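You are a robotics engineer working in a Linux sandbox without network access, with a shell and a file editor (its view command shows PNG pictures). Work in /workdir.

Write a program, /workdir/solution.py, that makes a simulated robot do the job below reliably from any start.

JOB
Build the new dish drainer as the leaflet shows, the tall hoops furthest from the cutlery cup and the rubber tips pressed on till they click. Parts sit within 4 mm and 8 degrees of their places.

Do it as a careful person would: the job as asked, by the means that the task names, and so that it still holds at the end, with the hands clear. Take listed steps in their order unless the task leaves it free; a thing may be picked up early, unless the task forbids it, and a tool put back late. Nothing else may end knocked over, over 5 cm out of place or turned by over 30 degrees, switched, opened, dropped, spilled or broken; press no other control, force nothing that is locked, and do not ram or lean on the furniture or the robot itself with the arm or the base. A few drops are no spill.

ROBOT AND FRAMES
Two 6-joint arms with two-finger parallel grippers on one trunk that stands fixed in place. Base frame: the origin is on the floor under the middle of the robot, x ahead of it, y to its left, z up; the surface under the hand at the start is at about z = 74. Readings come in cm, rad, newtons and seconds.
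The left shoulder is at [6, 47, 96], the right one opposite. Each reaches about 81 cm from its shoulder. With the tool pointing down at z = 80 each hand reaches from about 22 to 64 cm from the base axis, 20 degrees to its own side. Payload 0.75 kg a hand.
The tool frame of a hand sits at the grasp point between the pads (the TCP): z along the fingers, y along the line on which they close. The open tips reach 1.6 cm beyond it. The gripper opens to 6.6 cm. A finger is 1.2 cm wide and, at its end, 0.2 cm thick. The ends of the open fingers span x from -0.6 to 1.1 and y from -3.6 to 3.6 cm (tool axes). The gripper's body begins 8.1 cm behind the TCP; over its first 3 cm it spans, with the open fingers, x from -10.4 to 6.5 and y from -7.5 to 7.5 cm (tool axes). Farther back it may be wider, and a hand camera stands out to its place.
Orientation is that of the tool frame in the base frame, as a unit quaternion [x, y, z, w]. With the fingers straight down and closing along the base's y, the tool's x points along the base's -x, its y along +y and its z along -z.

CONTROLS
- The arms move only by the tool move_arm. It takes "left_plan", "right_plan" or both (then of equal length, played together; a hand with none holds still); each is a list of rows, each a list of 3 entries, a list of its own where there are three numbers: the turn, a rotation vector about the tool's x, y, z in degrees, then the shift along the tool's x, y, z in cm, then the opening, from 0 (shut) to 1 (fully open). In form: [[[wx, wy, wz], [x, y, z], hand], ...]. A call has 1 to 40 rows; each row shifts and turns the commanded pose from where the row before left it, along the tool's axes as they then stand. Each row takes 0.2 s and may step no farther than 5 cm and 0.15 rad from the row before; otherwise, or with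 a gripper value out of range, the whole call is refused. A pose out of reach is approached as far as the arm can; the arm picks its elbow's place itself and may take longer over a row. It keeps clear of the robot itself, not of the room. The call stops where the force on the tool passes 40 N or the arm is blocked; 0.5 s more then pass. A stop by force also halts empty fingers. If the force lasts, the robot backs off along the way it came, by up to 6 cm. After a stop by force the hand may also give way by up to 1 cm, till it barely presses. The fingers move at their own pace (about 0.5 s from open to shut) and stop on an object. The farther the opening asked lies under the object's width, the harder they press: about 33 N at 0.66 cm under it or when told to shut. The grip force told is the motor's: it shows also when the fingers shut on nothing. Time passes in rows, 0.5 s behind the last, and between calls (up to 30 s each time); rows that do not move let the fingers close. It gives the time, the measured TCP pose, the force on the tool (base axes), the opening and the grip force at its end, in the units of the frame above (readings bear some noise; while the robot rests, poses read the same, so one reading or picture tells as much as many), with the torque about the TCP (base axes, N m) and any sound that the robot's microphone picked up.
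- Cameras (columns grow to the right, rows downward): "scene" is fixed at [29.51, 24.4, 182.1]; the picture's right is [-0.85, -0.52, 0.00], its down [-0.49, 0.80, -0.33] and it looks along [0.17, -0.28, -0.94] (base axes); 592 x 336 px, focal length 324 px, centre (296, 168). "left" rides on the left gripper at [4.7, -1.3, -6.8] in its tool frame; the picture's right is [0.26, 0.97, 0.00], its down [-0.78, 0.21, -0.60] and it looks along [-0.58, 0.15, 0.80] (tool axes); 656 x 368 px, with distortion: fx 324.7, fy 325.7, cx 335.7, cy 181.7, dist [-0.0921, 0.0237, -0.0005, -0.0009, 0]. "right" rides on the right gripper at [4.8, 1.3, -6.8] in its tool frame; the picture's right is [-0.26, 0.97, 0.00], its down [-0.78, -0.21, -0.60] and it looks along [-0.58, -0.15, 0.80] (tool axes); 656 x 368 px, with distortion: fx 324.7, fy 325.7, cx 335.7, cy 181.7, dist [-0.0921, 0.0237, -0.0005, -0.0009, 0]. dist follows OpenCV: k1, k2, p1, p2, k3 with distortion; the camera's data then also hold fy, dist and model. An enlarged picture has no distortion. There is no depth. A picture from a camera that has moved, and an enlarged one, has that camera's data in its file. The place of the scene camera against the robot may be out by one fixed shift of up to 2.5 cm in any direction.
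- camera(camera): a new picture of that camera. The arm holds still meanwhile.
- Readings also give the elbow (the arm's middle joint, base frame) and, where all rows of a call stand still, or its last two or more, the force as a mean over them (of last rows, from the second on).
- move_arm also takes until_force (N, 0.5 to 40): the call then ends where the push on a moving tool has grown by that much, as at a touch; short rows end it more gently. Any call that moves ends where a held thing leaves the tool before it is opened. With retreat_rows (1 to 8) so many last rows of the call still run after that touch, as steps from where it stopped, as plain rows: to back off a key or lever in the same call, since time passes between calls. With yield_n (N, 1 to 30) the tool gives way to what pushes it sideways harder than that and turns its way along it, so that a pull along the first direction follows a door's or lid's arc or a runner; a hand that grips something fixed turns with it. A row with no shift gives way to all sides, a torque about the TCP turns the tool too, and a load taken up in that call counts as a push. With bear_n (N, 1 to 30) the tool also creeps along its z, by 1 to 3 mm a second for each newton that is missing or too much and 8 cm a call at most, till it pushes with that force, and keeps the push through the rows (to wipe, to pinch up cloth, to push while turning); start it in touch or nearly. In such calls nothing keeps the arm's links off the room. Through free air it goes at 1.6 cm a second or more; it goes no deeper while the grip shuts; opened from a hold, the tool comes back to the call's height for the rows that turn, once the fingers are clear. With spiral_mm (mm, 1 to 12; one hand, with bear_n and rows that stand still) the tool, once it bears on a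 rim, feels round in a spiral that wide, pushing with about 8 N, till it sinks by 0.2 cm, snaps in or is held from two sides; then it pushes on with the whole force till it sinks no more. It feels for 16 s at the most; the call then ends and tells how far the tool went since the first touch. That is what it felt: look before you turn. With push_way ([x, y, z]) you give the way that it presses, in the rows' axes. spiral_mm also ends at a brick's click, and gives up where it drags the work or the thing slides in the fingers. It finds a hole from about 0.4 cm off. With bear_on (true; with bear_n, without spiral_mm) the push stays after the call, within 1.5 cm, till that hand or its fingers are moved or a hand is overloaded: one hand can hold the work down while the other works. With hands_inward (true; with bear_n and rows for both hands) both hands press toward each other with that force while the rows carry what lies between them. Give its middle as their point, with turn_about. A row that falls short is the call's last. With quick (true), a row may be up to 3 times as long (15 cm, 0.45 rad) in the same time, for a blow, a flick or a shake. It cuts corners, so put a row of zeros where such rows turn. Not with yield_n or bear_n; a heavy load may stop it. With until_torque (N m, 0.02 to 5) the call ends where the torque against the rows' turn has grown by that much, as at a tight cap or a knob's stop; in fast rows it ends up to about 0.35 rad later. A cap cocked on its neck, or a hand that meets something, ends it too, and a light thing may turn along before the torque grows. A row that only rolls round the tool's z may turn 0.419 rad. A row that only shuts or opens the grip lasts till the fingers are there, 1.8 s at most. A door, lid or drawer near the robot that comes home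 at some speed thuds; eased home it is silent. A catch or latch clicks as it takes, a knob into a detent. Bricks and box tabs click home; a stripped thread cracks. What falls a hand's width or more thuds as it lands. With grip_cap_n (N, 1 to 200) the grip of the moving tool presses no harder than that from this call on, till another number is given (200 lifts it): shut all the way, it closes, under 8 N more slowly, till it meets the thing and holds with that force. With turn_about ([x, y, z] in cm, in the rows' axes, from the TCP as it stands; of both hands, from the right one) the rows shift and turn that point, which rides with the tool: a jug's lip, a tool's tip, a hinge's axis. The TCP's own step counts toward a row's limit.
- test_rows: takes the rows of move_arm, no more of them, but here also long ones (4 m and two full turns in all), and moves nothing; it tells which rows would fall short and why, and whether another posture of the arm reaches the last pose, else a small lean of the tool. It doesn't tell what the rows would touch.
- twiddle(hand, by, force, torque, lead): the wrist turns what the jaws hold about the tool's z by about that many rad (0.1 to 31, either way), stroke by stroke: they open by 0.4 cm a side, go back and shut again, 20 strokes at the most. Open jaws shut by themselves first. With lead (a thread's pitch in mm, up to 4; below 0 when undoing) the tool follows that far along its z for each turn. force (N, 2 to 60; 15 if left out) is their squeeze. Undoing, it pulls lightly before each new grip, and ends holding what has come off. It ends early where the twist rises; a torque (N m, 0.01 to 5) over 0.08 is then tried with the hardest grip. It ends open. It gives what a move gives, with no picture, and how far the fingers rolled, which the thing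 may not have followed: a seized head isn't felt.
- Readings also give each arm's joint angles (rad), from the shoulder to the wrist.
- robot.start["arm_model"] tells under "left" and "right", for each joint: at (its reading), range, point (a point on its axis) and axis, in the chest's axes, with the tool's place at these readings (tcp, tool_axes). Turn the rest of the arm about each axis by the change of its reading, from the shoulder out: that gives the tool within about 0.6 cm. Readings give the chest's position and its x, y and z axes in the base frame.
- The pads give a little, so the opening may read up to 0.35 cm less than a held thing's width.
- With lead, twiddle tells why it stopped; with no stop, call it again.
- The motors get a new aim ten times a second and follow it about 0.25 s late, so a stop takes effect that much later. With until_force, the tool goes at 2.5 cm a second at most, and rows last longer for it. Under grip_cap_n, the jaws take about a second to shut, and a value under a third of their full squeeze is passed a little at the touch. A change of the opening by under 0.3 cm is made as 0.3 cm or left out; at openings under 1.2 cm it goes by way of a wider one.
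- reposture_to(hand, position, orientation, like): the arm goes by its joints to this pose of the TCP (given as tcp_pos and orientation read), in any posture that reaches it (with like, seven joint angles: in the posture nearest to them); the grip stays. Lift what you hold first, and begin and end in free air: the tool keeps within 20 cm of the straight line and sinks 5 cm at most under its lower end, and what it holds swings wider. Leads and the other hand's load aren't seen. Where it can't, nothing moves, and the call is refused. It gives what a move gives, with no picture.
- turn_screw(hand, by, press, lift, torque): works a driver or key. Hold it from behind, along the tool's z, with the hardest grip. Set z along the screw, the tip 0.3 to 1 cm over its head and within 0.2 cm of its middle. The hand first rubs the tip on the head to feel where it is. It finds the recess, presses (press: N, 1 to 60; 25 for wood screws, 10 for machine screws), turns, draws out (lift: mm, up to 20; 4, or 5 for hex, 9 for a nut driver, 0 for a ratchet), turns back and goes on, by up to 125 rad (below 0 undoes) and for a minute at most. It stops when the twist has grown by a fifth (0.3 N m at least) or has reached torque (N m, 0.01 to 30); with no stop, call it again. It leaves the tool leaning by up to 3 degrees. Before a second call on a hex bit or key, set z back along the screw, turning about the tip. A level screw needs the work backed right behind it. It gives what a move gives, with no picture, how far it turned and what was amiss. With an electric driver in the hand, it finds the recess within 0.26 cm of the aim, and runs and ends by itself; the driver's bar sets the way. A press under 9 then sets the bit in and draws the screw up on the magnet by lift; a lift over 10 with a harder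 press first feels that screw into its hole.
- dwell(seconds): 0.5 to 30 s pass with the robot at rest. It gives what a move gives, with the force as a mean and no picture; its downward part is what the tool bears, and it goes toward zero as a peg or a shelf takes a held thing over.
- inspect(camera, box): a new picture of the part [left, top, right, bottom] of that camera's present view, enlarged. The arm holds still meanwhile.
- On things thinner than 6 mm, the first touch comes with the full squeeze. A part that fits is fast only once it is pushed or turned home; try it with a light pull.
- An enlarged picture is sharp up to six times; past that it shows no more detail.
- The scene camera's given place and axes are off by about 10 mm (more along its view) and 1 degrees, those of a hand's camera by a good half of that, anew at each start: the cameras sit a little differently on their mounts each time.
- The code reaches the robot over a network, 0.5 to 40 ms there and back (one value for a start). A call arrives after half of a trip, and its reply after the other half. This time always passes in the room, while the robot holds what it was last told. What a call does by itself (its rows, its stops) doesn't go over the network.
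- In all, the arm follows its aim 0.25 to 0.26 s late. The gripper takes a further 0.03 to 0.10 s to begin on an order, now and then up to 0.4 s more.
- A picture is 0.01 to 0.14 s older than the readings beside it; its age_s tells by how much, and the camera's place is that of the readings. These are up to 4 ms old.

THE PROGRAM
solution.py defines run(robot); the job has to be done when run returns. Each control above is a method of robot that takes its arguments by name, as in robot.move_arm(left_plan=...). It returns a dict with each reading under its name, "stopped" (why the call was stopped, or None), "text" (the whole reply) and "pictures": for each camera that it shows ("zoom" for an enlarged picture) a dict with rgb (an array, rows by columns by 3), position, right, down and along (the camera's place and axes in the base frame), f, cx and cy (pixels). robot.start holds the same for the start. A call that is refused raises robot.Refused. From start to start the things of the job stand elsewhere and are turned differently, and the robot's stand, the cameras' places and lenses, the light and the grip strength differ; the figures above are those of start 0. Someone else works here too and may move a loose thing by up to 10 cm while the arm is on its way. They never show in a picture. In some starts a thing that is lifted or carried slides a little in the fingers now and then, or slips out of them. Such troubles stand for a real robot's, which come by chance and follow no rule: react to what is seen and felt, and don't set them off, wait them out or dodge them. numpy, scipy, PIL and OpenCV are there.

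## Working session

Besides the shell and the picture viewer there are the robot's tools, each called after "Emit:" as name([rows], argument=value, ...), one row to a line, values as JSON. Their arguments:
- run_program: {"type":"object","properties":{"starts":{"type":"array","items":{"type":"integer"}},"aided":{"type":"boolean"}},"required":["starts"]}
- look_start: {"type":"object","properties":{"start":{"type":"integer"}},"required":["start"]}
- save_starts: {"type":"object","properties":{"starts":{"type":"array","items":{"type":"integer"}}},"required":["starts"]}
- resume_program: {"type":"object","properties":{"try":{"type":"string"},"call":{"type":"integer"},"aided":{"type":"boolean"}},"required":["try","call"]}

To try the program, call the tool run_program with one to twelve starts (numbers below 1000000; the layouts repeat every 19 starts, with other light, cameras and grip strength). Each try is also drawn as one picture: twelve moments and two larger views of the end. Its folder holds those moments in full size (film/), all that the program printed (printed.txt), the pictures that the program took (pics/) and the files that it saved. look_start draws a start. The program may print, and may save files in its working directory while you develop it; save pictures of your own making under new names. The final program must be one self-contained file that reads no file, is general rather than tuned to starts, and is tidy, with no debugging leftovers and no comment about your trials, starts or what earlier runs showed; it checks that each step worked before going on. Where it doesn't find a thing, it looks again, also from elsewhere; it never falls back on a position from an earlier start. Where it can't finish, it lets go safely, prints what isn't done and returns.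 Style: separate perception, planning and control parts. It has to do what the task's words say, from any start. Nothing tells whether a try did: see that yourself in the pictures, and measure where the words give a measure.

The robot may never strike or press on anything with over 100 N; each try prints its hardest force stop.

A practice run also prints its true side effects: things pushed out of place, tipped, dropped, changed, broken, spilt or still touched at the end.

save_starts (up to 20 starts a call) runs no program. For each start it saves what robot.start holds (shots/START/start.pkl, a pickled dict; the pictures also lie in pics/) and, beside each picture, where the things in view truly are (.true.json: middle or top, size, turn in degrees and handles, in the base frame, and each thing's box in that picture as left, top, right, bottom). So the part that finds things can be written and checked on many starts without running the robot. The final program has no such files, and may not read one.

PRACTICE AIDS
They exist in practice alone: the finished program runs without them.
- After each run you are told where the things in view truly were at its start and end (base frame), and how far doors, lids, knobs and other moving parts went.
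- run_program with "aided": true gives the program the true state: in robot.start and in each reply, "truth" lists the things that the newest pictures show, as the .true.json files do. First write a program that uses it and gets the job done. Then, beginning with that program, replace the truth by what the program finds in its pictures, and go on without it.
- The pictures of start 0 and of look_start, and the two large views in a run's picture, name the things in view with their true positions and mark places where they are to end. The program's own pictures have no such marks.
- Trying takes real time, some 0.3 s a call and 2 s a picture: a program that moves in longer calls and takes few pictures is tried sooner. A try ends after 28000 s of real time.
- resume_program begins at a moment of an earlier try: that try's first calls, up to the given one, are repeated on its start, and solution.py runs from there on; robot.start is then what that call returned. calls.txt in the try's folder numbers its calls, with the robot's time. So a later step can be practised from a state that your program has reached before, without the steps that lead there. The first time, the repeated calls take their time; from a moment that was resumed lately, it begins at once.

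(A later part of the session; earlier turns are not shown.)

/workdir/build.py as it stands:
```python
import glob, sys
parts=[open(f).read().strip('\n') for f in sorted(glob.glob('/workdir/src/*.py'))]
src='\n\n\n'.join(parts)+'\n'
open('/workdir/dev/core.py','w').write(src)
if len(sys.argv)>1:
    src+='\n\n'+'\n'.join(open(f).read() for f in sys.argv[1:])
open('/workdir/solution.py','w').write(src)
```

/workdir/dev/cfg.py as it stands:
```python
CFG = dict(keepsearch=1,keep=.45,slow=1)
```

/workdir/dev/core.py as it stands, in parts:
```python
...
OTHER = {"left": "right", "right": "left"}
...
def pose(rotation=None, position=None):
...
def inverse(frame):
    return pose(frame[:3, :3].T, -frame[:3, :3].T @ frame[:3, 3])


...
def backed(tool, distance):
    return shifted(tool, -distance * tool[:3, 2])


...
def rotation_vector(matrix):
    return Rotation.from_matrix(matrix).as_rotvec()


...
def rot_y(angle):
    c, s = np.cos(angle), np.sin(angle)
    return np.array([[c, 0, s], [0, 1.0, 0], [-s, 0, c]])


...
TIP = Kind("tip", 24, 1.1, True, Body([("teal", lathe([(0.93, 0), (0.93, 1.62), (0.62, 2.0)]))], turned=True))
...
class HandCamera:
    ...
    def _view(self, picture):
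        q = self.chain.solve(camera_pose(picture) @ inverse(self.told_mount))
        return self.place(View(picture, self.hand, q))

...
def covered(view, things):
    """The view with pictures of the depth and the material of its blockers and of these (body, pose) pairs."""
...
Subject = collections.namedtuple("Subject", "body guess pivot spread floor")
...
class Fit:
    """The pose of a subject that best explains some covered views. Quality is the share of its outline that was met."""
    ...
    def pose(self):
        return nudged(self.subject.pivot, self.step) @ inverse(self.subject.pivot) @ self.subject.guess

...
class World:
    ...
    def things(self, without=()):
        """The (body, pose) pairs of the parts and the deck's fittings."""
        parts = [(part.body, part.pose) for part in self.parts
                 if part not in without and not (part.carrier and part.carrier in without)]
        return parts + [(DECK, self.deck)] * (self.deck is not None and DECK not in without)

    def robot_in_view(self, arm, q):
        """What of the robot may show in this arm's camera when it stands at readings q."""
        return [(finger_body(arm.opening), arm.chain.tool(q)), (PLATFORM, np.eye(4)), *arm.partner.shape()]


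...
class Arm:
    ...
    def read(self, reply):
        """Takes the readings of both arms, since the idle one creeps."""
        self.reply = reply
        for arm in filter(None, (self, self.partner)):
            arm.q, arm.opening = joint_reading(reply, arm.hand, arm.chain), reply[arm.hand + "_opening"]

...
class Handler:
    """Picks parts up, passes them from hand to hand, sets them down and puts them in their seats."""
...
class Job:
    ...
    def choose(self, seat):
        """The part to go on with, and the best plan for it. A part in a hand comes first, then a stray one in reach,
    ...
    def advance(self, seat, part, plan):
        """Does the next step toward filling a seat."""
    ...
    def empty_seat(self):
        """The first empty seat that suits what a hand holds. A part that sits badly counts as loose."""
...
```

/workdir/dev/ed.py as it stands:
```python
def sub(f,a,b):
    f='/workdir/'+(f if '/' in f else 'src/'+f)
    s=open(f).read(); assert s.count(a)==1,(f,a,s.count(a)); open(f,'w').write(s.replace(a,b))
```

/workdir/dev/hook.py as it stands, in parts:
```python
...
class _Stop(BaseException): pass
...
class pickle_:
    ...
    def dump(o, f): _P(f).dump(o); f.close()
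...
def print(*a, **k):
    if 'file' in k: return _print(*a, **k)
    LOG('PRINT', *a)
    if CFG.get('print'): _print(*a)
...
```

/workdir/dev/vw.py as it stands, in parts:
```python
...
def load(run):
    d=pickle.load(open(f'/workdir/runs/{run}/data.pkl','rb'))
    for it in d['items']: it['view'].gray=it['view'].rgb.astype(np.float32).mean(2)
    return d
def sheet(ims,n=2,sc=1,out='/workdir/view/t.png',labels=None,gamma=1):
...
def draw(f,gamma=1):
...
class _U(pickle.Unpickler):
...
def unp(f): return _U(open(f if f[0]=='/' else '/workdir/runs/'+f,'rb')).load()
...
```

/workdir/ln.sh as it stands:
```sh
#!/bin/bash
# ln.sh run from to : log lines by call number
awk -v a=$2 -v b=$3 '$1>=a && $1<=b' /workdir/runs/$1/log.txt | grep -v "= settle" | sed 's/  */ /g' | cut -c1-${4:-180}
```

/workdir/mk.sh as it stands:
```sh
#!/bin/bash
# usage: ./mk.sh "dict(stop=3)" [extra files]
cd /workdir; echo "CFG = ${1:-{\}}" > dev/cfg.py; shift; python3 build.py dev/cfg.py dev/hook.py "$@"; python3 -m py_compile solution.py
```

```bash
cd /workdir; cat > dev/s_tiphand.py <<'E'
def _script(job):
    seat = job.empty_seat()
    job.handler._press = lambda *a: (_ for _ in ()).throw(_Stop())
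    for _ in range(3):
        job.advance(seat, *job.choose(seat))
CFG['script'] = _script
E
./mk.sh "dict(keeptips=1,state='/workdir/runs/056_start522/state/14_1020.pkl')" dev/s_tiphand.py; ./ln.sh 056_start171 205 262 200
```

```text
 206 451 = measure left -> fit q0.94 n172 v2 d0.061 step [-0.3 0.2 0.1] [ 0.01 -0.03 -0.06] 010_measure
 207 457 = park left -> 
 207 457 = _lower handle[49.55 -25.40 75.48 h4 l0.5] -> True 
 207 457 LOWERED handle True 0.05 0.14
 215 474 = measure left -> fit q0.88 n247 v2 d0.061 step [-0.2 -0.4 -0.2] [ 0.02 -0.01 0.17] 011_measure
 215 474 = at_rest handle[49.53 -25.42 75.51 h4 l0.4] -> 
 215 474 SEATED handle [-0. 0. 0.17] lean 0.4 turn -0.2
 215 474 ==== seat 2 tall hoop real 283
 215 474 = choose seat tall hoop -> tall hoop[37.91 25.30 74.41 h178 l0.8] plan 0.0 l(-0.1,0.0,9.3 p14 l0 c0.0) insert l(-0.1,0.0,9.3 p14 l0 c0.0) 
 215 474 > pick tall hoop[37.91 25.30 74.41 h178 l0.8] l(-0.1,0.0,9.3 p14 l0 c0.0)
 219 484 = glance tall hoop[37.94 25.21 74.40 h-2 l0.5] -> True fit q0.97 n37 v1 d0.214 step [-0.5 0.1 -0.2] [0.03 0.01 0. ] 012_glance
 223 488 gripped left 0.3
 224 490 = choose seat tall hoop -> tall hoop[37.92 25.24 76.86 h-2 l0.6] plan 0.0 l(-0.1,0.0,9.2 p14 l0 c0.0) insert l(-0.1,0.0,9.2 p14 l0 c0.0) 
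 224 490 > insert tall hoop[37.92 25.24 76.86 h-2 l0.6] seat tall hoop l(-0.1,0.0,9.2 p14 l0 c0.0)
 228 502 = measure right 0.80 1 -> fit q1.00 n125 v1 d0.036 step [-0. 0. -0.] [ 0.02 0.03 -0.01] 013_measure
 228 502 = deck right -> 0.04 
 234 522 = measure right -> fit q0.98 n319 v2 d0.032 step [-1.5 0.7 -0.1] [-0.24 -0.04 -0.05] 014_measure
 234 522 = in_hand tall hoop[43.74 2.71 82.66 h-176 l0.9] -> 
 234 522 X park the right arm finds no way aside 
 234 522 X insert the right arm finds no way aside 
 234 522 PRINT Looking again, as the right arm finds no way aside.
 234 522 > recover tall hoop[43.74 2.71 82.66 h-176 l0.9] False
 235 528 = choose seat tall hoop -> tall hoop[43.77 2.69 82.76 h-176 l0.8] plan 0.0 l(0.2,-0.0,9.1 p15 l1 c0.0) insert l(0.2,-0.0,9.1 p15 l1 c0.0) 
 235 528 > insert tall hoop[43.77 2.69 82.76 h-176 l0.8] seat tall hoop l(0.2,-0.0,9.1 p15 l1 c0.0)
 235 528 X park the right arm finds no way aside 
 235 528 X insert the right arm finds no way aside 
 235 528 PRINT Looking again, as the right arm finds no way aside.
 235 528 > recover tall hoop[43.77 2.69 82.76 h-176 l0.8] False
 236 534 = choose seat tall hoop -> tall hoop[43.82 2.68 82.87 h-176 l0.7] plan 0.0 l(0.2,-0.0,9.1 p15 l1 c0.0) insert l(0.2,-0.0,9.1 p15 l1 c0.0) 
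 236 534 > insert tall hoop[43.82 2.68 82.87 h-176 l0.7] seat tall hoop l(0.2,-0.0,9.1 p15 l1 c0.0)
 236 534 X park the right arm finds no way aside 
 236 534 X insert the right arm finds no way aside 
 236 534 PRINT Looking again, as the right arm finds no way aside.
 236 534 > recover tall hoop[43.82 2.68 82.87 h-176 l0.7] False
 237 540 = choose seat tall hoop -> tall hoop[43.85 2.67 82.95 h-176 l0.6] plan 0.0 l(0.2,-0.0,9.1 p15 l1 c0.0) insert l(0.2,-0.0,9.1 p15 l1 c0.0) 
 237 540 > insert tall hoop[43.85 2.67 82.95 h-176 l0.6] seat tall hoop l(0.2,-0.0,9.1 p15 l1 c0.0)
 237 540 X park the right arm finds no way aside 
 237 540 X insert the right arm finds no way aside 
 237 540 PRINT Looking again, as the right arm finds no way aside.
 237 540 > recover tall hoop[43.85 2.67 82.95 h-176 l0.6] False
 238 546 = choose seat tall hoop -> tall hoop[43.85 2.65 83.04 h-176 l0.5] plan 0.0 l(0.2,-0.0,9.1 p15 l1 c0.0) insert l(0.2,-0.0,9.1 p15 l1 c0.0) 
 238 546 > insert tall hoop[43.85 2.65 83.04 h-176 l0.5] seat tall hoop l(0.2,-0.0,9.1 p15 l1 c0.0)
 239 555 = park right -> 
 242 559 = measure right 0.80 1 -> fit q1.00 n119 v1 d0.036 step [-0. 0. 0.1] [ 0.02 0.03 -0.01] 015_measure
 242 559 = deck right -> 0.06 
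 247 572 = measure right -> fit q1.00 n302 v2 d0.031 step [-1. -0.2 0.4] [0.04 0.12 0.03] 016_measure
 247 572 = in_hand tall hoop[43.63 2.89 82.42 h-176 l0.6] -> 
 248 580 = park right -> 
 253 585 = _line_up tall hoop[43.45 2.73 77.25 h-176 l0.1] -> 0.05 
 260 600 = measure right -> fit q0.99 n256 v2 d0.039 step [-3.1 0.8 1. ] [-0.06 -0.08 0.01] 017_measure
 260 600 = _lower tall hoop[43.72 2.74 75.73 h-176 l2.6] -> True 
 260 600 LOWERED tall hoop True 0.22 0.39
```

Emit:
resume_program(try="runs/056_start522", call=1020)

```text
start 522: the program ran to its end; ended at 1975 s after 0 calls; force stops 0; side effects: none; picture: runs/057_start522/film.png
truly, at the start (base frame, cm): drainer deck middle [53.5, -14.5, 75.5], turned -87.0 degrees; tall plate hoop middle [59.5, 28.4, 79.3], turned -91.0 degrees; tall plate hoop middle [43.9, 20.2, 79.3], turned -91.0 degrees; tall plate hoop middle [59.3, 19.8, 79.3], turned -91.0 degrees; tall plate hoop middle [44.1, 28.8, 79.3], turned -91.0 degrees; low saucer hoop middle [59.4, 24.1, 77.6], turned -91.0 degrees; low saucer hoop middle [43.8, 15.9, 77.6], turned -91.0 degrees; low saucer hoop middle [59.2, 15.5, 77.6], turned -91.0 degrees; low saucer hoop middle [44.0, 24.5, 77.6], turned -91.0 degrees; beech drainer handle middle [59.1, 11.2, 77.4], turned -91.0 degrees; beech drainer handle middle [43.7, 11.6, 77.4], turned -91.0 degrees; beech glass post middle [62.1, -38.8, 80.4], turned -90.0 degrees; beech glass post middle [62.1, -44.3, 80.4], turned -90.0 degrees; beech glass post middle [62.1, -49.8, 80.4], turned -90.0 degrees; black cutlery cup middle [49.8, -40.8, 78.4], turned -90.0 degrees; teal cutlery divider middle [55.3, -52.8, 79.3], turned -90.0 degrees
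truly, at the end (base frame, cm): drainer deck middle [53.5, -14.5, 75.5], turned -87.0 degrees; tall plate hoop middle [49.2, -9.8, 80.3], turned 93.0 degrees; tall plate hoop middle [48.7, -2.3, 80.3], turned 93.0 degrees; tall plate hoop middle [49.0, -7.5, 80.3], turned 93.0 degrees; tall plate hoop middle [48.9, -4.9, 80.3], turned -86.0 degrees; low saucer hoop middle [49.8, -20.3, 78.6], turned 93.0 degrees; low saucer hoop middle [49.4, -12.7, 78.6], turned 93.0 degrees; low saucer hoop middle [49.5, -15.3, 78.6], turned 93.0 degrees; beech drainer handle middle [52.5, 1.5, 78.4], turned -87.0 degrees; beech glass post middle [61.5, -10.5, 81.4], turned -70.0 degrees; beech glass post middle [61.0, -3.0, 81.4], turned 18.0 degrees; beech glass post middle [61.9, -18.0, 81.4], turned -64.0 degrees; black cutlery cup middle [49.8, -40.8, 78.4], turned -90.0 degrees; teal cutlery divider middle [55.3, -52.8, 79.3], turned -90.0 degrees; black sponge dish middle [46.3, -52.8, 75.7], turned -90.0 degrees; teal rubber tip middle [61.5, -10.5, 87.4], turned -124.0 degrees
b'))
                                         ~~~~~~~~~~~^^^^^^^^^^^^^^^^^^^^^^^^^^^^^^^^^^^^^^^^^^^^^^^^^^^^^^^
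  File "solution.py", line 2790, in dump
    def dump(o, f): _P(f).dump(o); f.close()
                    ~~~~~~~~~~^^^
AttributeError: Can't get local object '_script.<locals>.<lambda>'
```

```bash
cd /workdir; cat > dev/s_tiphand.py <<'E'
def _halt(*a): raise _Stop()
Handler._press = _halt
E
./mk.sh "dict(keeptips=1,state='/workdir/runs/056_start522/state/14_1020.pkl')" dev/s_tiphand.py; cat dev/vw.py | head -40 | cut -c1-200; cat src/52_sights.py
```

```text
import sys,pickle; sys.path.insert(0,'/workdir/dev')
from core import *
np.set_printoptions(precision=2,suppress=True,linewidth=200)
def load(run):
    d=pickle.load(open(f'/workdir/runs/{run}/data.pkl','rb'))
    for it in d['items']: it['view'].gray=it['view'].rgb.astype(np.float32).mean(2)
    return d
def sheet(ims,n=2,sc=1,out='/workdir/view/t.png',labels=None,gamma=1):
    o=[]
    for k,im in enumerate(ims):
        im=np.ascontiguousarray(im[:,:,::-1]) if im.ndim==3 else cv2.cvtColor(im.astype(np.uint8),cv2.COLOR_GRAY2BGR)
        if gamma!=1: im=(255*(im/255.)**gamma).astype(np.uint8)
        if sc!=1: im=cv2.resize(im,None,fx=sc,fy=sc,interpolation=cv2.INTER_AREA if sc<1 else cv2.INTER_CUBIC)
        cv2.putText(im,str(labels[k] if labels else k),(3,14),0,.5,(0,255,255),1); o.append(im)
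    h=max(i.shape[0] for i in o); w=max(i.shape[1] for i in o)
    o=[cv2.copyMakeBorder(i,0,h-i.shape[0],0,w-i.shape[1],0) for i in o]
    while len(o)%n: o.append(np.zeros_like(o[0]))
    cv2.imwrite(out,np.vstack([np.hstack(o[j:j+n]) for j in range(0,len(o),n)]))
def ortho(v,F,a,b,step=.02,grid=1):
    """resample the x-y plane of frame F; x right, y up; ticks each grid cm"""
    xs,ys=np.meshgrid(np.arange(a[0],a[1],step),np.arange(b[1],b[0],-step))
    im=sample(v.rgb,v.project(apply(F,np.stack([xs,ys,0*xs],-1)))).copy()
    for x in np.arange(np.ceil(a[0]/grid)*grid,a[1],grid):
        c=int(round((x-a[0])/step)); cv2.putText(im,'%g'%x,(c-6,im.shape[0]-4),0,.35,(255,0,0),1)
        for y in np.arange(np.ceil(b[0]/grid)*grid,b[1],grid):
            r=int(round((b[1]-y)/step)); cv2.drawMarker(im,(c,r),(255,0,0),0,3)
    for y in np.arange(np.ceil(b[0]/grid)*grid,b[1],grid): cv2.putText(im,'%g'%y,(1,int((b[1]-y)/step)+3),0,.35,(255,0,0),1)
    return im
def hit(v,px,z=None,plane=None):
    d=v.pose[:3,:3]@np.r_[(np.array(px)-v.centre)/v.focal,1]; o=v.pose[:3,3]
    n,c=(Z,z) if plane is None else plane
    return o+d*(c-o@n)/(d@n)
def draw(f,gamma=1):
    ims=[]; k=0
    for o in f.outlines:
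        im=o.view.rgb.copy()
        for p in o.pixels:
            ok=f.matched[k] if hasattr(f,'matched') and k<len(f.matched) else 0
            cv2.circle(im,tuple(int(round(a)) for a in p),1,(0,255,0) if ok else (255,0,0),-1); k+=1
        ims.append(im)
# ======================================================================================
# Planning: where to look from
# ======================================================================================
class Sights:
    """Chooses the postures from which a hand's camera learns the most."""

    def __init__(self, world):
        self.world, self.random = world, np.random.default_rng(0)

    def _roomy(self, arm, tools):
        """The postures for those of these poses that are easily reached and roomy."""
        space, postures = Space(self.world, arm), arm.chain.reach(np.array(tools))
        postures = postures[(arm.chain.room(postures) > 0.08) & (abs(postures[:, 3]) < 2.2)]
        return (q for q in postures if space.roomy(q, arm.opening))

    def around(self, arm, target, distances, steepest, count, scatter=0.0):
        """Postures from which the camera is aimed at target, leaning no farther than steepest."""
        random = self.random
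        for stretch in (1.0, 1.3):
            tools = [arm.camera.aimed(target + random.uniform(-scatter, scatter, 3) * [1, 1, 0],
                                      random.uniform(*distances) * stretch,
                                      bearing(random.uniform(-np.pi, np.pi), steepest * random.uniform() ** 0.6),
                                      random.normal(size=3)) for _ in range(20 * count)]
            yield from self._roomy(arm, tools)

    def held_out(self, arm):
        """Postures, the nearest first, in which an arm shows what it holds to the other one's camera."""
        side, random = SIDE[arm.hand], self.random
        spot = [self.world.leaflet[0, 3] - 9, -4 * side, self.world.table + 27]
        ways = (bearing(side * random.uniform(0.7, 1.6), random.uniform(0.7, 1.2)) for _ in range(60))
        tools = [pose(axes(way, random.normal(size=3)), spot) for way in ways]
        return sorted(self._roomy(arm, tools), key=lambda q: travel_cost(arm.q, q))

    def _preview(self, arm, q, things):
        view = arm.camera.preview(q)
        view.blockers = self.world.robot_in_view(arm, q)
        return covered(view, things)

    def for_subject(self, arm, subject, things, known, steepest, may_stay):
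        """Postures, the best first, each with what is known of the subject's pose after a look from there."""
        body, ranked = subject.body, []
        middle, distances = apply(subject.guess, body.middle), np.array([15, 27]) + min(body.size, 25) * 0.35
        postures = [arm.q] * may_stay + list(itertools.islice(self.around(arm, middle, distances, steepest, 30), 30))
        for q in postures:
            view = self._preview(arm, q, things)
            slopes = Outline(view, body, subject.guess, subject.floor).slopes(subject.pivot)
            noise = (0.005 * np.linalg.norm(middle - view.pose[:3, 3])) ** 2 + len(slopes) * 0.015 ** 2
            after = known + slopes.T @ slopes / noise
            cost = (np.log(doubt(subject, np.linalg.inv(after))) + 0.04 * travel_cost(arm.q, q)
                    - 0.1 * np.log(len(slopes) + 1))
            if len(slopes) >= Fit.FEWEST / 2:
                ranked.append((cost, q, after))
        return [entry[1:] for entry in sorted(ranked, key=lambda entry: entry[0])]

    def for_region(self, arm, points, known):
        """Postures, the best first, each with how well these points are pinned down after a look from there."""
        things, ranked, size = self.world.things([DECK]), [], np.ptp(points, axis=0).max() / 2
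        postures = self.around(arm, points.mean(axis=0), (size + 14, size + 28), 0.9, 40, 0.45 * size)
        for q in itertools.islice(postures, 40):
            view = self._preview(arm, q, things)
            pixels, depth = view.project(points), view.depth(points)
            near, material = lookup(view.cover, pixels).T
            seen = view.inside(pixels, 5) & (near > depth - 1) & (material != MATERIALS.index("robot"))
            rays, weights = unit(points - view.pose[:3, 3]), seen * np.minimum((size + 22) / depth, 1)
            after = known + (np.eye(3) - rays[:, :, None] * rays[:, None]) * weights[:, None, None]
            gain = np.mean(np.log(np.minimum(np.linalg.eigvalsh(after), 2) + 0.1))
            ranked.append((0.01 * travel_cost(arm.q, q) - gain, q, after))
        return [entry[1:] for entry in sorted(ranked, key=lambda entry: entry[0])]
```

Emit:
resume_program(try="runs/056_start522", call=1020)

```text
start 522: the program ran to its end; ended at 2027 s after 23 calls; force stops 0; side effects: drainer tip is still touched; picture: runs/058_start522/film.png
truly, at the start (base frame, cm): drainer deck middle [53.5, -14.5, 75.5], turned -87.0 degrees; tall plate hoop middle [59.5, 28.4, 79.3], turned -91.0 degrees; tall plate hoop middle [43.9, 20.2, 79.3], turned -91.0 degrees; tall plate hoop middle [59.3, 19.8, 79.3], turned -91.0 degrees; tall plate hoop middle [44.1, 28.8, 79.3], turned -91.0 degrees; low saucer hoop middle [59.4, 24.1, 77.6], turned -91.0 degrees; low saucer hoop middle [43.8, 15.9, 77.6], turned -91.0 degrees; low saucer hoop middle [59.2, 15.5, 77.6], turned -91.0 degrees; low saucer hoop middle [44.0, 24.5, 77.6], turned -91.0 degrees; beech drainer handle middle [59.1, 11.2, 77.4], turned -91.0 degrees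; beech drainer handle middle [43.7, 11.6, 77.4], turned -91.0 degrees; beech glass post middle [62.1, -38.8, 80.4], turned -90.0 degrees; beech glass post middle [62.1, -44.3, 80.4], turned -90.0 degrees; beech glass post middle [62.1, -49.8, 80.4], turned -90.0 degrees; black cutlery cup middle [49.8, -40.8, 78.4], turned -90.0 degrees; teal cutlery divider middle [55.3, -52.8, 79.3], turned -90.0 degrees
truly, at the end (base frame, cm): drainer deck middle [53.5, -14.5, 75.5], turned -87.0 degrees; tall plate hoop middle [49.2, -9.8, 80.3], turned 93.0 degrees; tall plate hoop middle [48.7, -2.3, 80.3], turned 93.0 degrees; tall plate hoop middle [49.0, -7.5, 80.3], turned 93.0 degrees; tall plate hoop middle [48.9, -4.9, 80.3], turned -86.0 degrees; low saucer hoop middle [49.8, -20.3, 78.6], turned 93.0 degrees; low saucer hoop middle [49.4, -12.7, 78.6], turned 93.0 degrees; low saucer hoop middle [49.6, -17.9, 78.6], turned 93.0 degrees; low saucer hoop middle [49.5, -15.3, 78.6], turned 93.0 degrees; beech drainer handle middle [54.4, -30.5, 78.4], turned 93.0 degrees; beech drainer handle middle [52.5, 1.5, 78.4], turned -87.0 degrees; beech glass post middle [61.5, -10.5, 81.4], turned -70.0 degrees; beech glass post middle [61.0, -3.0, 81.4], turned 18.0 degrees; beech glass post middle [61.9, -18.0, 81.4], turned -64.0 degrees; black cutlery cup middle [49.8, -40.8, 78.4], turned -90.0 degrees; teal cutlery divider middle [55.3, -52.8, 79.3], turned -90.0 degrees
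```

```bash
cd /workdir; cut -c1-170 runs/058_start522/log.txt | tail -8; ls runs/058_start522/*.pkl; sed -n 40,60p dev/vw.py | cut -c1-200; cat > dev/tilt.py <<'E'
from vw import *
import glob
for f in sys.argv[1:]:
    views,sub=unp(f); ims=[]
    for t in (0,-.2,.2,-.4,.4,-.6,.6):
        g=sub.pivot@pose(rot_y(t))@inverse(sub.pivot)@sub.guess
        fit=Fit(views,sub._replace(guess=g)); r=inverse(sub.pivot)@fit.pose@inverse(sub.guess)@sub.pivot
        print(t,'q%.2f n%d d%.3f'%(fit.quality,fit.count,fit.doubt),np.degrees(rotation_vector(r[:3,:3])).round(1),r[:3,3].round(2))
        if t in (0,-.2,.2,-.4): ims+=[i[60:310,200:460] for i in draw(fit)]
    for s in (.15,.25):
        fit=Fit(views,sub._replace(spread=(.05,s,.04,.3,.15,.3))); print('spread',s,'q%.2f d%.3f'%(fit.quality,fit.doubt),np.degrees(fit.step[:3]).round(1),fit.step[3:].round(2))
    sheet(ims,len(views),gamma=.65)
E
cd dev; python3 tilt.py $(ls ../runs/058_start522/fit_*.pkl | sed 's#../runs/##' | tail -1)
```

```text
1031 1993  = choose seat tip -> tip[38.12 -38.64 76.71 h93 l0.2] plan 0.7 r(0.4,0.1,1.5 p39 l0 c0.0) insert r(0.4,0.1,1.5 p39 l0 c0.1) 
1031 1993  > insert tip[38.12 -38.64 76.71 h93 l0.2] seat tip r(0.4,0.1,1.5 p39 l0 c0.1)
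1036 2010    = measure left ->  fit q1.73 n124 v2 d0.051 step [ 0.  -0.1  0. ] [-0.    0.03 -0.12] 002_measure
1036 2010   = at_rest post[60.87 -2.93 75.43 h-147 l0.2] ->  
1042 2021    = measure left ->  fit q1.06 n74 v3 d0.064 step [-1.4  1.   0.8] [-0.08  0.02  0.03] 003_measure
1042 2021   = in_hand tip[61.02 -2.76 93.19 h-146 l1.5] ->  
1043 2027   = park left ->  
1043 2027   END real 30 cpu 3 mb 137
runs/058_start522/fit_003.pkl
runs/058_start522/moves.pkl
        ims.append(im)
    return ims
import core
class _U(pickle.Unpickler):
    def persistent_load(s,k): return None if k=='robot' else eval(k,vars(core))
def unp(f): return _U(open(f if f[0]=='/' else '/workdir/runs/'+f,'rb')).load()
def why(space,q,opening):
    """which term limits the clearance"""
    things=space.arm.shape(q,opening)
    if space.carried: things.append((space.carried[0],things[-1][1]@space.carried[1]))
    placed=[apply(f,b.corners) for b,f in things]; out={}
    out['self']=things[1][0].distances(apply(inverse(things[1][1]),placed[3])).min()
    ac=np.vstack(placed[1:])[:,1]; out['wall']=min(ac.min()-space.walls[0],space.walls[1]-ac.max())
    for k,(p,e) in enumerate(zip(placed,space.EXTRA)):
        if k>=2:
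            out['floor%d'%k]=p[:,2].min()-space.floor+.7-2*e
            for j,(b,back) in enumerate(space.solids): out['solid%d_%d'%(j,k)]=b.distances(apply(back,p)).min()+.7-2*e
        for j,c in enumerate(space.clouds): out['link%d_thing%d/%d'%(k,j,len(space.clouds))]=things[k][0].clearance(things[k][1],c,9)-e
    return {k:round(float(v),2) for k,v in sorted(out.items(),key=lambda kv:kv[1])[:3]}
0 q1.06 n74 d0.064 [-1.4  1.   0.8] [-0.08  0.02  0.03]
-0.2 q1.00 n76 d0.074 [-0.4 -4.7  0.1] [0.01 0.02 0.01]
0.2 q0.83 n73 d0.095 [-0.   6.9  0.1] [-0.14 -0.06  0.02]
-0.4 q0.63 n74 d0.096 [  0.3 -21.4  -0.1] [ 0.14 -0.08  0.09]
0.4 q0.66 n64 d0.114 [ 0.2 20.9  0. ] [-0.21 -0.1   0.02]
-0.6 q0.54 n74 d0.105 [  0.2 -33.8  -0.1] [ 0.32 -0.02  0.11]
0.6 q0.70 n52 d0.132 [ 0.2 34.6 -0.1] [-0.19 -0.1  -0.02]
spread 0.15 q1.06 d0.065 [-1.4  1.2  0.9] [-0.09  0.02  0.03]
spread 0.25 q1.06 d0.065 [-1.4  1.3  0.9] [-0.09  0.02  0.03]
```

```bash
cd /workdir; sed -n 1,68p src/40_view.py | grep -v '^\s*$' | head -40; sed -n 92,140p src/40_view.py; sed -n 1029,1041p runs/056_start522/calls.txt | tr '\n' ';'; ls runs/056_start522/pics | grep -v json | wc -l; ls runs/056_start522/pics | sed -n 500,504p; cat runs/056_start522/pics/$(ls runs/056_start522/pics | grep json | sed -n 250p)
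```

```text
# ======================================================================================
# Perception: pictures and cameras
# ======================================================================================
# For each material: the mix of the colours' logarithms in which it stands out from what lies around it.
TONES = {"black": (-0.5, -0.5, -0.5), "beech": (2.4, 0.0, -3.0), "teal": (-2.0, 2.0, 0.0), "hole": (-0.8, -0.8, -0.8)}
MATERIALS = [*TONES, "deck", "robot"]
# The share of each material's outline that can be expected to show: beech is much like the table, and teal mirrors it.
SHOWING = np.array([1.0, 0.55, 0.88, 1.0])
class View:
    """A picture with its lens, and the joint readings of the hand that took it."""
    def __init__(self, picture, hand, q):
        self.hand, self.q = hand, q
        self.rgb = np.asarray(picture["rgb"])
        self.gray = self.rgb.astype(np.float32).mean(axis=2)
        self.size = np.array(self.gray.shape[::-1])
        self.focal = np.array([picture["f"], picture.get("fy") or picture["f"]], float)
        self.centre = np.array([picture["cx"], picture["cy"]]) - 0.5
        self.dist = None if picture.get("dist") is None else np.array(picture["dist"], float)
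        self.pose, self.blockers, self.cover = None, [], None
        self.tones = {}
    def tone(self, material):
        if material not in self.tones:
            colours = np.log(cv2.GaussianBlur(self.rgb.astype(np.float32), (0, 0), 0.7) + 12)
            self.tones[material] = colours @ np.float32(TONES[material])
        return self.tones[material]
    def project(self, points, camera=None):
        """Pixels of these points; those beside or behind the camera land far outside."""
        camera = self.pose if camera is None else camera
        local = (np.asarray(points, float) - camera[:3, 3]) @ camera[:3, :3]
        depth = np.maximum(local[..., 2], 1e-3)
        x, y = local[..., 0] / depth, local[..., 1] / depth
        if self.dist is not None:
            k1, k2, p1, p2, _ = self.dist
            r = np.minimum(x * x + y * y, 3.0)
            scale = 1 + k1 * r + k2 * r * r
            x, y = (x * (scale + 2 * p1 * np.clip(y, -2, 2)) + p2 * (r + 2 * np.minimum(x * x, 3)),
                    y * (scale + 2 * p2 * np.clip(x, -2, 2)) + p1 * (r + 2 * np.minimum(y * y, 3)))
        return np.clip(np.stack([x, y], axis=-1) * self.focal + self.centre, -9999, 9999)
    def depth(self, points):
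        return (points - self.pose[:3, 3]) @ self.pose[:3, 2]
    def mount(self):
        return nudged(self.told_mount, self.error)

    def place(self, view):
        view.pose = self.chain.tool(view.q) @ self.mount
        return view

    def _view(self, picture):
        q = self.chain.solve(camera_pose(picture) @ inverse(self.told_mount))
        return self.place(View(picture, self.hand, q))

    def preview(self, q):
        """A view without a picture of its own, as from readings q."""
        view = copy.copy(self.lens)
        view.q = q
        return self.place(view)

    def whole(self):
        return self._view(self.robot.camera(camera=self.hand)["pictures"][self.hand])

    def zoom(self, points, q, margin=8.0):
        """An enlarged picture that takes in these points, with the arm at readings q."""
        size = self.lens.size
        pixels = np.clip(self.lens.project(points, self.chain.tool(q) @ self.mount), 0, size)
        low, high = pixels.min(axis=0) - margin, pixels.max(axis=0) + margin
        span = size * np.clip(np.max((high - low) / size), 1 / 6, 1)
        corner = np.clip((low + high - span) / 2, 0, size - span)
        box = [int(round(value)) for value in np.r_[corner, corner + span]]
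        return self._view(self.robot.inspect(camera=self.hand, box=box)["pictures"]["zoom"])

    def aimed(self, target, distance, direction, up, pixel=(330, 80)):
        """The tool pose from which target shows at this pixel, seen along direction, the camera on its up side."""
        mount = self.mount
        ray = mount[:3, :3] @ unit(np.r_[(pixel - self.lens.centre) / self.lens.focal, 1])
        turn = axes(direction, cross(direction, up)) @ axes(ray, cross(ray, X)).T
        return pose(turn, target - distance * unit(direction) - turn @ mount[:3, 3])
1029 1991.3 s move_arm;1030 1997.3 s move_arm;1031 2003.2 s move_arm;1032 2003.3 s inspect;1033 2008.2 s move_arm;1034 2008.2 s inspect;1035 2009.6 s move_arm;1036 2009.6 s inspect;1037 2015.1 s move_arm;1038 2015.1 s inspect;1039 2021.8 s move_arm;1040 2021.8 s inspect;1041 2028.4 s move_arm;456
1503_right.png
1505_right.json
1505_right.png
1507_right.json
1507_right.png
{"position": [49.51, -33.04, 106.36], "right": [-0.6975, -0.4727, 0.5385], "down": [-0.683, 0.666, -0.3001], "along": [-0.2168, -0.5771, -0.7873], "f": 324.7, "cx": 335.7, "cy": 181.7, "fy": 325.7, "dist": [-0.0921, 0.0237, -0.0005, -0.0009, 0], "model": "radial", "age_s": 0.046}
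```

```bash
cd /workdir; cat > dev/tilt2.py <<'E'
from vw import *
import json
from PIL import Image
def rebuild(run,state,calls,holder,rel):
    job=unp(f'{run}/state/{state}.pkl'); w=job.world; H=w.arms[holder]; O=w.arms[OTHER[holder]]; views=[]
    for k,c in enumerate(calls):
        p=json.load(open(f'/workdir/runs/{run}/pics/{c:03d}_zoom.json')); p['rgb']=np.array(Image.open(f'/workdir/runs/{run}/pics/{c:03d}_zoom.png').convert('RGB'))
        a=O if k else H; v=a.camera._view(p); a.q=v.q; H.opening=1.5; views.append(v)
    for k,v in enumerate(views):
        a=O if k else H; a.q=v.q; v.blockers=w.robot_in_view(a,v.q); covered(v,w.things())
    pv=backed(H.tool,-.5)
    return views,Subject(TIP.body,pv@rel,pv,(0.05,0.08,0.04,0.3,0.15,0.3),0)
if __name__=='__main__':
    _,s=unp('058_start522/fit_003.pkl'); rel=inverse(s.pivot)@s.guess
    class P(pickle.Pickler):
        def persistent_id(s,o): return 'TIP.body' if o is TIP.body else None
    P(open('/workdir/runs/056_start522/fit_t1.pkl','wb')).dump(rebuild('056_start522','14_1020',[1036,1038,1040],'right',rel))
    P(open('/workdir/runs/056_start522/fit_t2.pkl','wb')).dump(rebuild('056_start522','14_1020',[1070,1072,1074,1076,1078],'right',rel))
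E
cd dev; python3 tilt2.py; python3 tilt.py 056_start522/fit_t2.pkl 056_start522/fit_t1.pkl
```

```text
Traceback (most recent call last):
  File "/workdir/dev/tilt2.py", line 17, in <module>
    P(open('/workdir/runs/056_start522/fit_t1.pkl','wb')).dump(rebuild('056_start522','14_1020',[1036,1038,1040],'right',rel))
                                                               ~~~~~~~^^^^^^^^^^^^^^^^^^^^^^^^^^^^^^^^^^^^^^^^^^^^^^^^^^^^^^^
  File "/workdir/dev/tilt2.py", line 5, in rebuild
    job=unp(f'{run}/state/{state}.pkl'); w=job.world; H=w.arms[holder]; O=w.arms[OTHER[holder]]; views=[]
  File "/workdir/dev/vw.py", line 45, in unp
    def unp(f): return _U(open(f if f[0]=='/' else '/workdir/runs/'+f,'rb')).load()
                       ~~~~~~~~~~~~~~~~~~~~~~~~~~~~~~~~~~~~~~~~~~~~~~~~~~~~~~~~~~^^
AttributeError: Can't get attribute 'Refused' on <module '__main__' from '/workdir/dev/tilt2.py'>
Traceback (most recent call last):
  File "/workdir/dev/tilt.py", line 4, in <module>
    views,sub=unp(f); ims=[]
              ~~~^^^
  File "/workdir/dev/vw.py", line 45, in unp
    def unp(f): return _U(open(f if f[0]=='/' else '/workdir/runs/'+f,'rb')).load()
                          ~~~~^^^^^^^^^^^^^^^^^^^^^^^^^^^^^^^^^^^^^^^^^^^^^
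FileNotFoundError: [Errno 2] No such file or directory: '/workdir/runs/056_start522/fit_t2.pkl'
```

View /workdir/view/t.png

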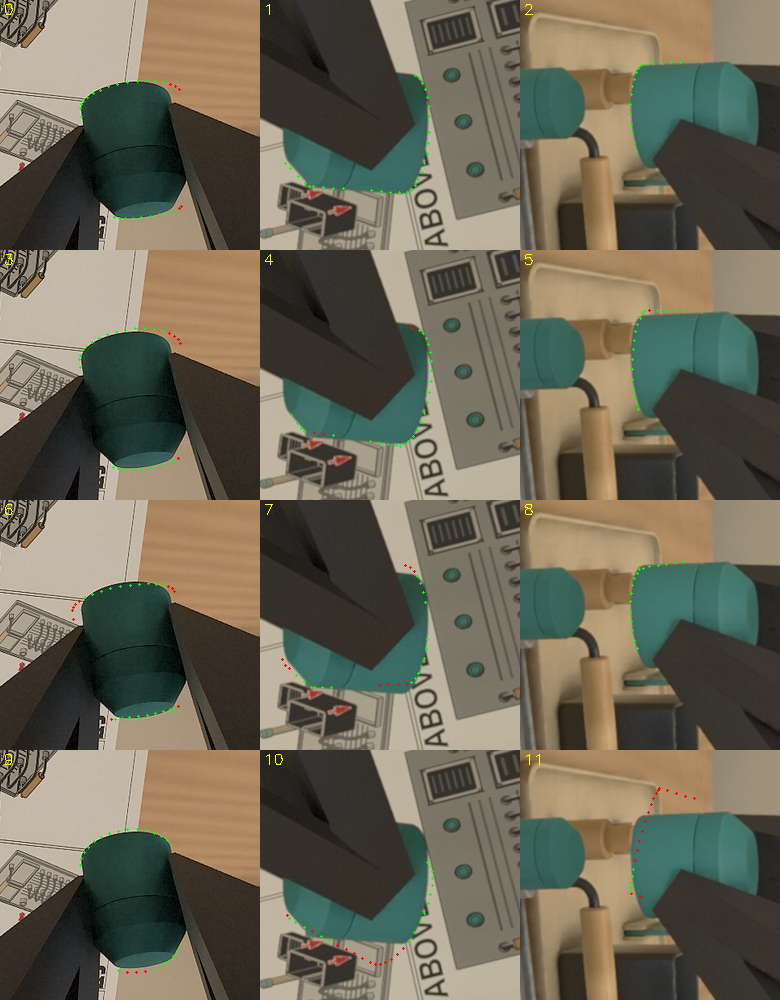

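```bash
cd /workdir/dev; python3 - <<'E'
from ed import sub
sub('vw.py',"class _U(pickle.Unpickler):\n","class _U(pickle.Unpickler):\n    def find_class(s,m,n): return Exception if n=='Refused' else super().find_class(m,n)\n")
E
python3 tilt2.py; python3 tilt.py 056_start522/fit_t2.pkl 056_start522/fit_t1.pkl
```

```text
Traceback (most recent call last):
  File "<stdin>", line 2, in <module>
  File "/workdir/dev/ed.py", line 3, in sub
    s=open(f).read(); assert s.count(a)==1,(f,a,s.count(a)); open(f,'w').write(s.replace(a,b))
      ~~~~^^^
FileNotFoundError: [Errno 2] No such file or directory: '/workdir/src/vw.py'
Traceback (most recent call last):
  File "/workdir/dev/tilt2.py", line 17, in <module>
    P(open('/workdir/runs/056_start522/fit_t1.pkl','wb')).dump(rebuild('056_start522','14_1020',[1036,1038,1040],'right',rel))
                                                               ~~~~~~~^^^^^^^^^^^^^^^^^^^^^^^^^^^^^^^^^^^^^^^^^^^^^^^^^^^^^^^
  File "/workdir/dev/tilt2.py", line 5, in rebuild
    job=unp(f'{run}/state/{state}.pkl'); w=job.world; H=w.arms[holder]; O=w.arms[OTHER[holder]]; views=[]
  File "/workdir/dev/vw.py", line 45, in unp
    def unp(f): return _U(open(f if f[0]=='/' else '/workdir/runs/'+f,'rb')).load()
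                       ~~~~~~~~~~~~~~~~~~~~~~~~~~~~~~~~~~~~~~~~~~~~~~~~~~~~~~~~~~^^
AttributeError: Can't get attribute 'Refused' on <module '__main__' from '/workdir/dev/tilt2.py'>
Traceback (most recent call last):
  File "/workdir/dev/tilt.py", line 4, in <module>
    views,sub=unp(f); ims=[]
              ~~~^^^
  File "/workdir/dev/vw.py", line 45, in unp
    def unp(f): return _U(open(f if f[0]=='/' else '/workdir/runs/'+f,'rb')).load()
                          ~~~~^^^^^^^^^^^^^^^^^^^^^^^^^^^^^^^^^^^^^^^^^^^^^
FileNotFoundError: [Errno 2] No such file or directory: '/workdir/runs/056_start522/fit_t2.pkl'
```

View /workdir/view/t.png

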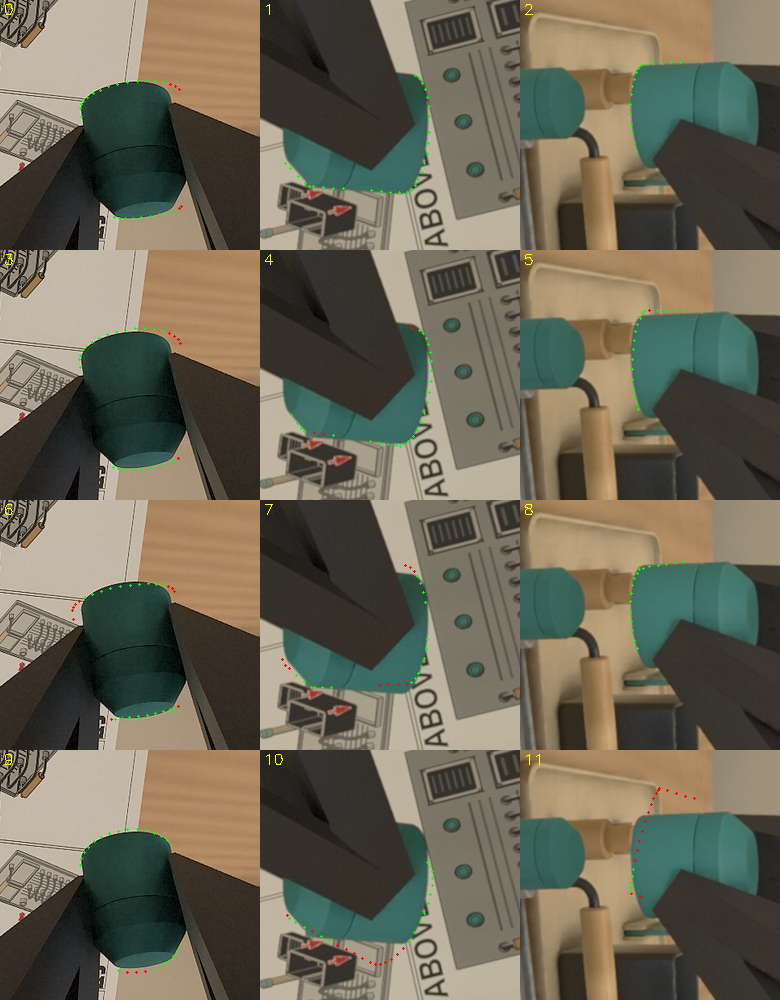

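```bash
cd /workdir/dev; sed -i "s/^class _U(pickle.Unpickler):$/class _U(pickle.Unpickler):\n    def find_class(s,m,n): return Exception if n=='Refused' else super().find_class(m,n)/" vw.py; python3 tilt2.py && python3 tilt.py 056_start522/fit_t2.pkl 056_start522/fit_t1.pkl
```

```text
Traceback (most recent call last):
  File "/workdir/dev/tilt2.py", line 17, in <module>
    P(open('/workdir/runs/056_start522/fit_t1.pkl','wb')).dump(rebuild('056_start522','14_1020',[1036,1038,1040],'right',rel))
                                                               ~~~~~~~^^^^^^^^^^^^^^^^^^^^^^^^^^^^^^^^^^^^^^^^^^^^^^^^^^^^^^^
  File "/workdir/dev/tilt2.py", line 7, in rebuild
    p=json.load(open(f'/workdir/runs/{run}/pics/{c:03d}_zoom.json')); p['rgb']=np.array(Image.open(f'/workdir/runs/{run}/pics/{c:03d}_zoom.png').convert('RGB'))
                ~~~~^^^^^^^^^^^^^^^^^^^^^^^^^^^^^^^^^^^^^^^^^^^^^^^
FileNotFoundError: [Errno 2] No such file or directory: '/workdir/runs/056_start522/pics/1036_zoom.json'
```

```bash
cd /workdir; ls runs/056_start522/pics | grep -E '^10[3-7]' | grep json | tr '\n' ' '; ls runs/056_start522/pics | grep -c zoom;  ls runs/056_start522/pics | sed 's/^[0-9]*_//' | sort | uniq -c
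```

```text
1031_zoom.json 1033_zoom.json 1039_zoom.json 1041_zoom.json 1045_right.json 104_left.json 1052_zoom.json 1054_zoom.json 1056_zoom.json 1058_zoom.json 1060_zoom.json 1063_zoom.json 107_left.json 290
     96 left.json
     96 left.png
    214 right.json
    214 right.png
      1 scene.json
      1 scene.png
    145 zoom.json
    145 zoom.png
```

```bash
cd /workdir/dev; python3 - <<'E'
s=open('tilt2.py').read()
s=s.replace("    for k,c in enumerate(calls):\n","""    import glob,os
    took=[int(l.split()[0]) for l in open(f'/workdir/runs/{run}/calls.txt') if l.split()[-1] in ('inspect','camera')]
    nums=sorted(n for f in glob.glob(f'/workdir/runs/{run}/pics/*.json') if (n:=int(os.path.basename(f).split('_')[0])))
    for k,c in enumerate(calls):
        c=nums[took.index(c)]
""")
open('tilt2.py','w').write(s)
E
python3 tilt2.py && python3 tilt.py 056_start522/fit_t2.pkl 056_start522/fit_t1.pkl
```

```text
0 q0.58 n53 d0.146 [-0.5  2.2  0.2] [ 0.18  0.02 -0.45]
-0.2 q0.52 n57 d0.106 [  0.3 -10.6  -0. ] [ 0.32 -0.07 -0.53]
0.2 q0.46 n54 d0.154 [-0.2 12.1  0.1] [ 0.08  0.01 -0.49]
-0.4 q0.54 n42 d0.141 [  0.3 -21.   -0.1] [ 0.45 -0.07 -0.47]
0.4 q0.37 n70 d0.120 [-0.3 24.9  0.3] [-0.09 -0.01 -0.19]
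-0.6 q0.62 n42 d0.116 [  0.3 -33.6  -0.1] [ 0.62 -0.05 -0.4 ]
0.6 q0.55 n79 d0.090 [-0.1 35.7  0.1] [-0.16 -0.   -0.07]
spread 0.15 q0.55 d0.133 [-0.6  4.2  0.3] [ 0.17  0.02 -0.47]
spread 0.25 q0.45 d0.105 [-0.   5.4  0. ] [ 0.03 -0.01 -0.26]
0 q0.40 n57 d0.113 [-0.5  0.9  0.2] [-0.09  0.03 -0.05]
-0.2 q0.37 n71 d0.102 [ -0.2 -11.1   0.1] [ 0.33 -0.02 -0.04]
0.2 q0.49 n56 d0.111 [-0.2 10.8  0. ] [-0.35  0.05  0.  ]
-0.4 q0.44 n73 d0.106 [ -0.  -21.7   0. ] [ 0.45 -0.05  0.06]
0.4 q0.37 n46 d0.167 [-0.  21.4  0.1] [-0.32 -0.04 -0.  ]
-0.6 q0.50 n73 d0.100 [  0.3 -33.   -0.2] [ 0.63 -0.03  0.17]
0.6 q0.23 n40 d0.196 [ 0.1 32.3  0. ] [-0.34 -0.01 -0.04]
spread 0.15 q0.40 d0.125 [-0.5  0.6  0.2] [-0.08  0.02 -0.05]
spread 0.25 q0.40 d0.133 [-0.4  1.   0.2] [-0.09  0.02 -0.05]
```

View /workdir/view/t.png

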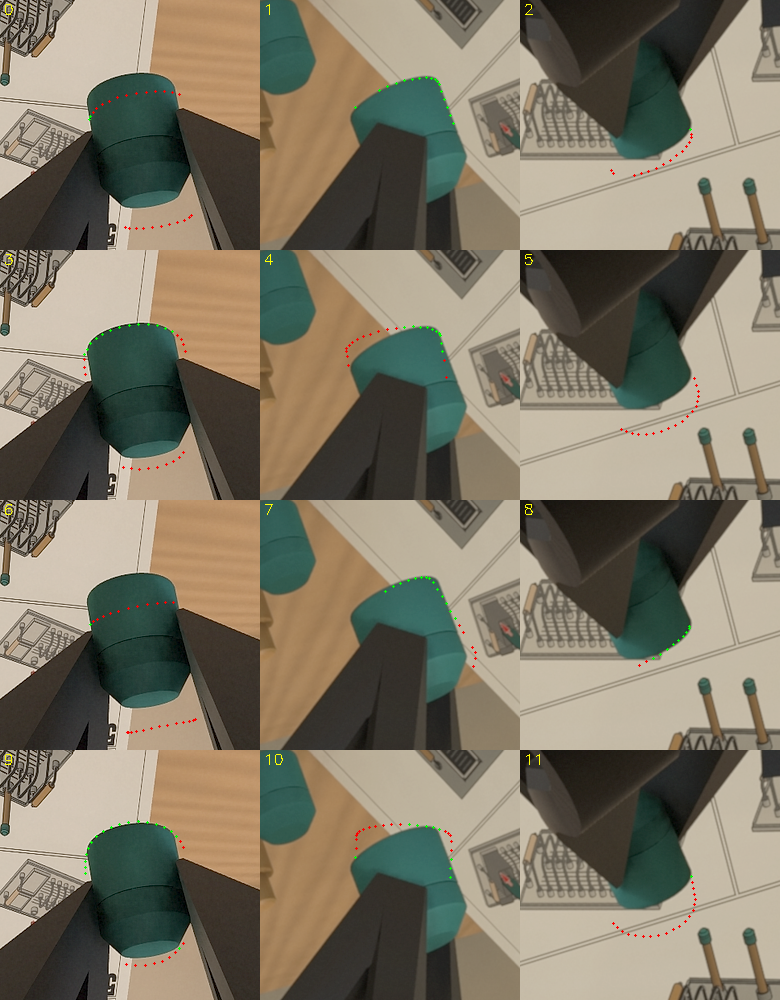

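```bash
cd /workdir; python3 - <<'E'
import glob,os
run='056_start522'
took=[int(l.split()[0]) for l in open(f'/workdir/runs/{run}/calls.txt') if l.split()[-1] in ('inspect','camera')]
nums=sorted(n for f in glob.glob(f'/workdir/runs/{run}/pics/*.json') if (n:=int(os.path.basename(f).split('_')[0])))
print(len(took),len(nums)); print([(a,b) for a,b in zip(took,nums) if 1015<a<1085])
E
```

```text
453 453
[(1018, 1082), (1020, 1084), (1024, 1088), (1032, 1096), (1034, 1098), (1036, 1100), (1038, 1102), (1040, 1104), (1063, 1128), (1065, 1130), (1068, 1133), (1070, 1135), (1072, 1137), (1074, 1139), (1076, 1141), (1078, 1143)]
```

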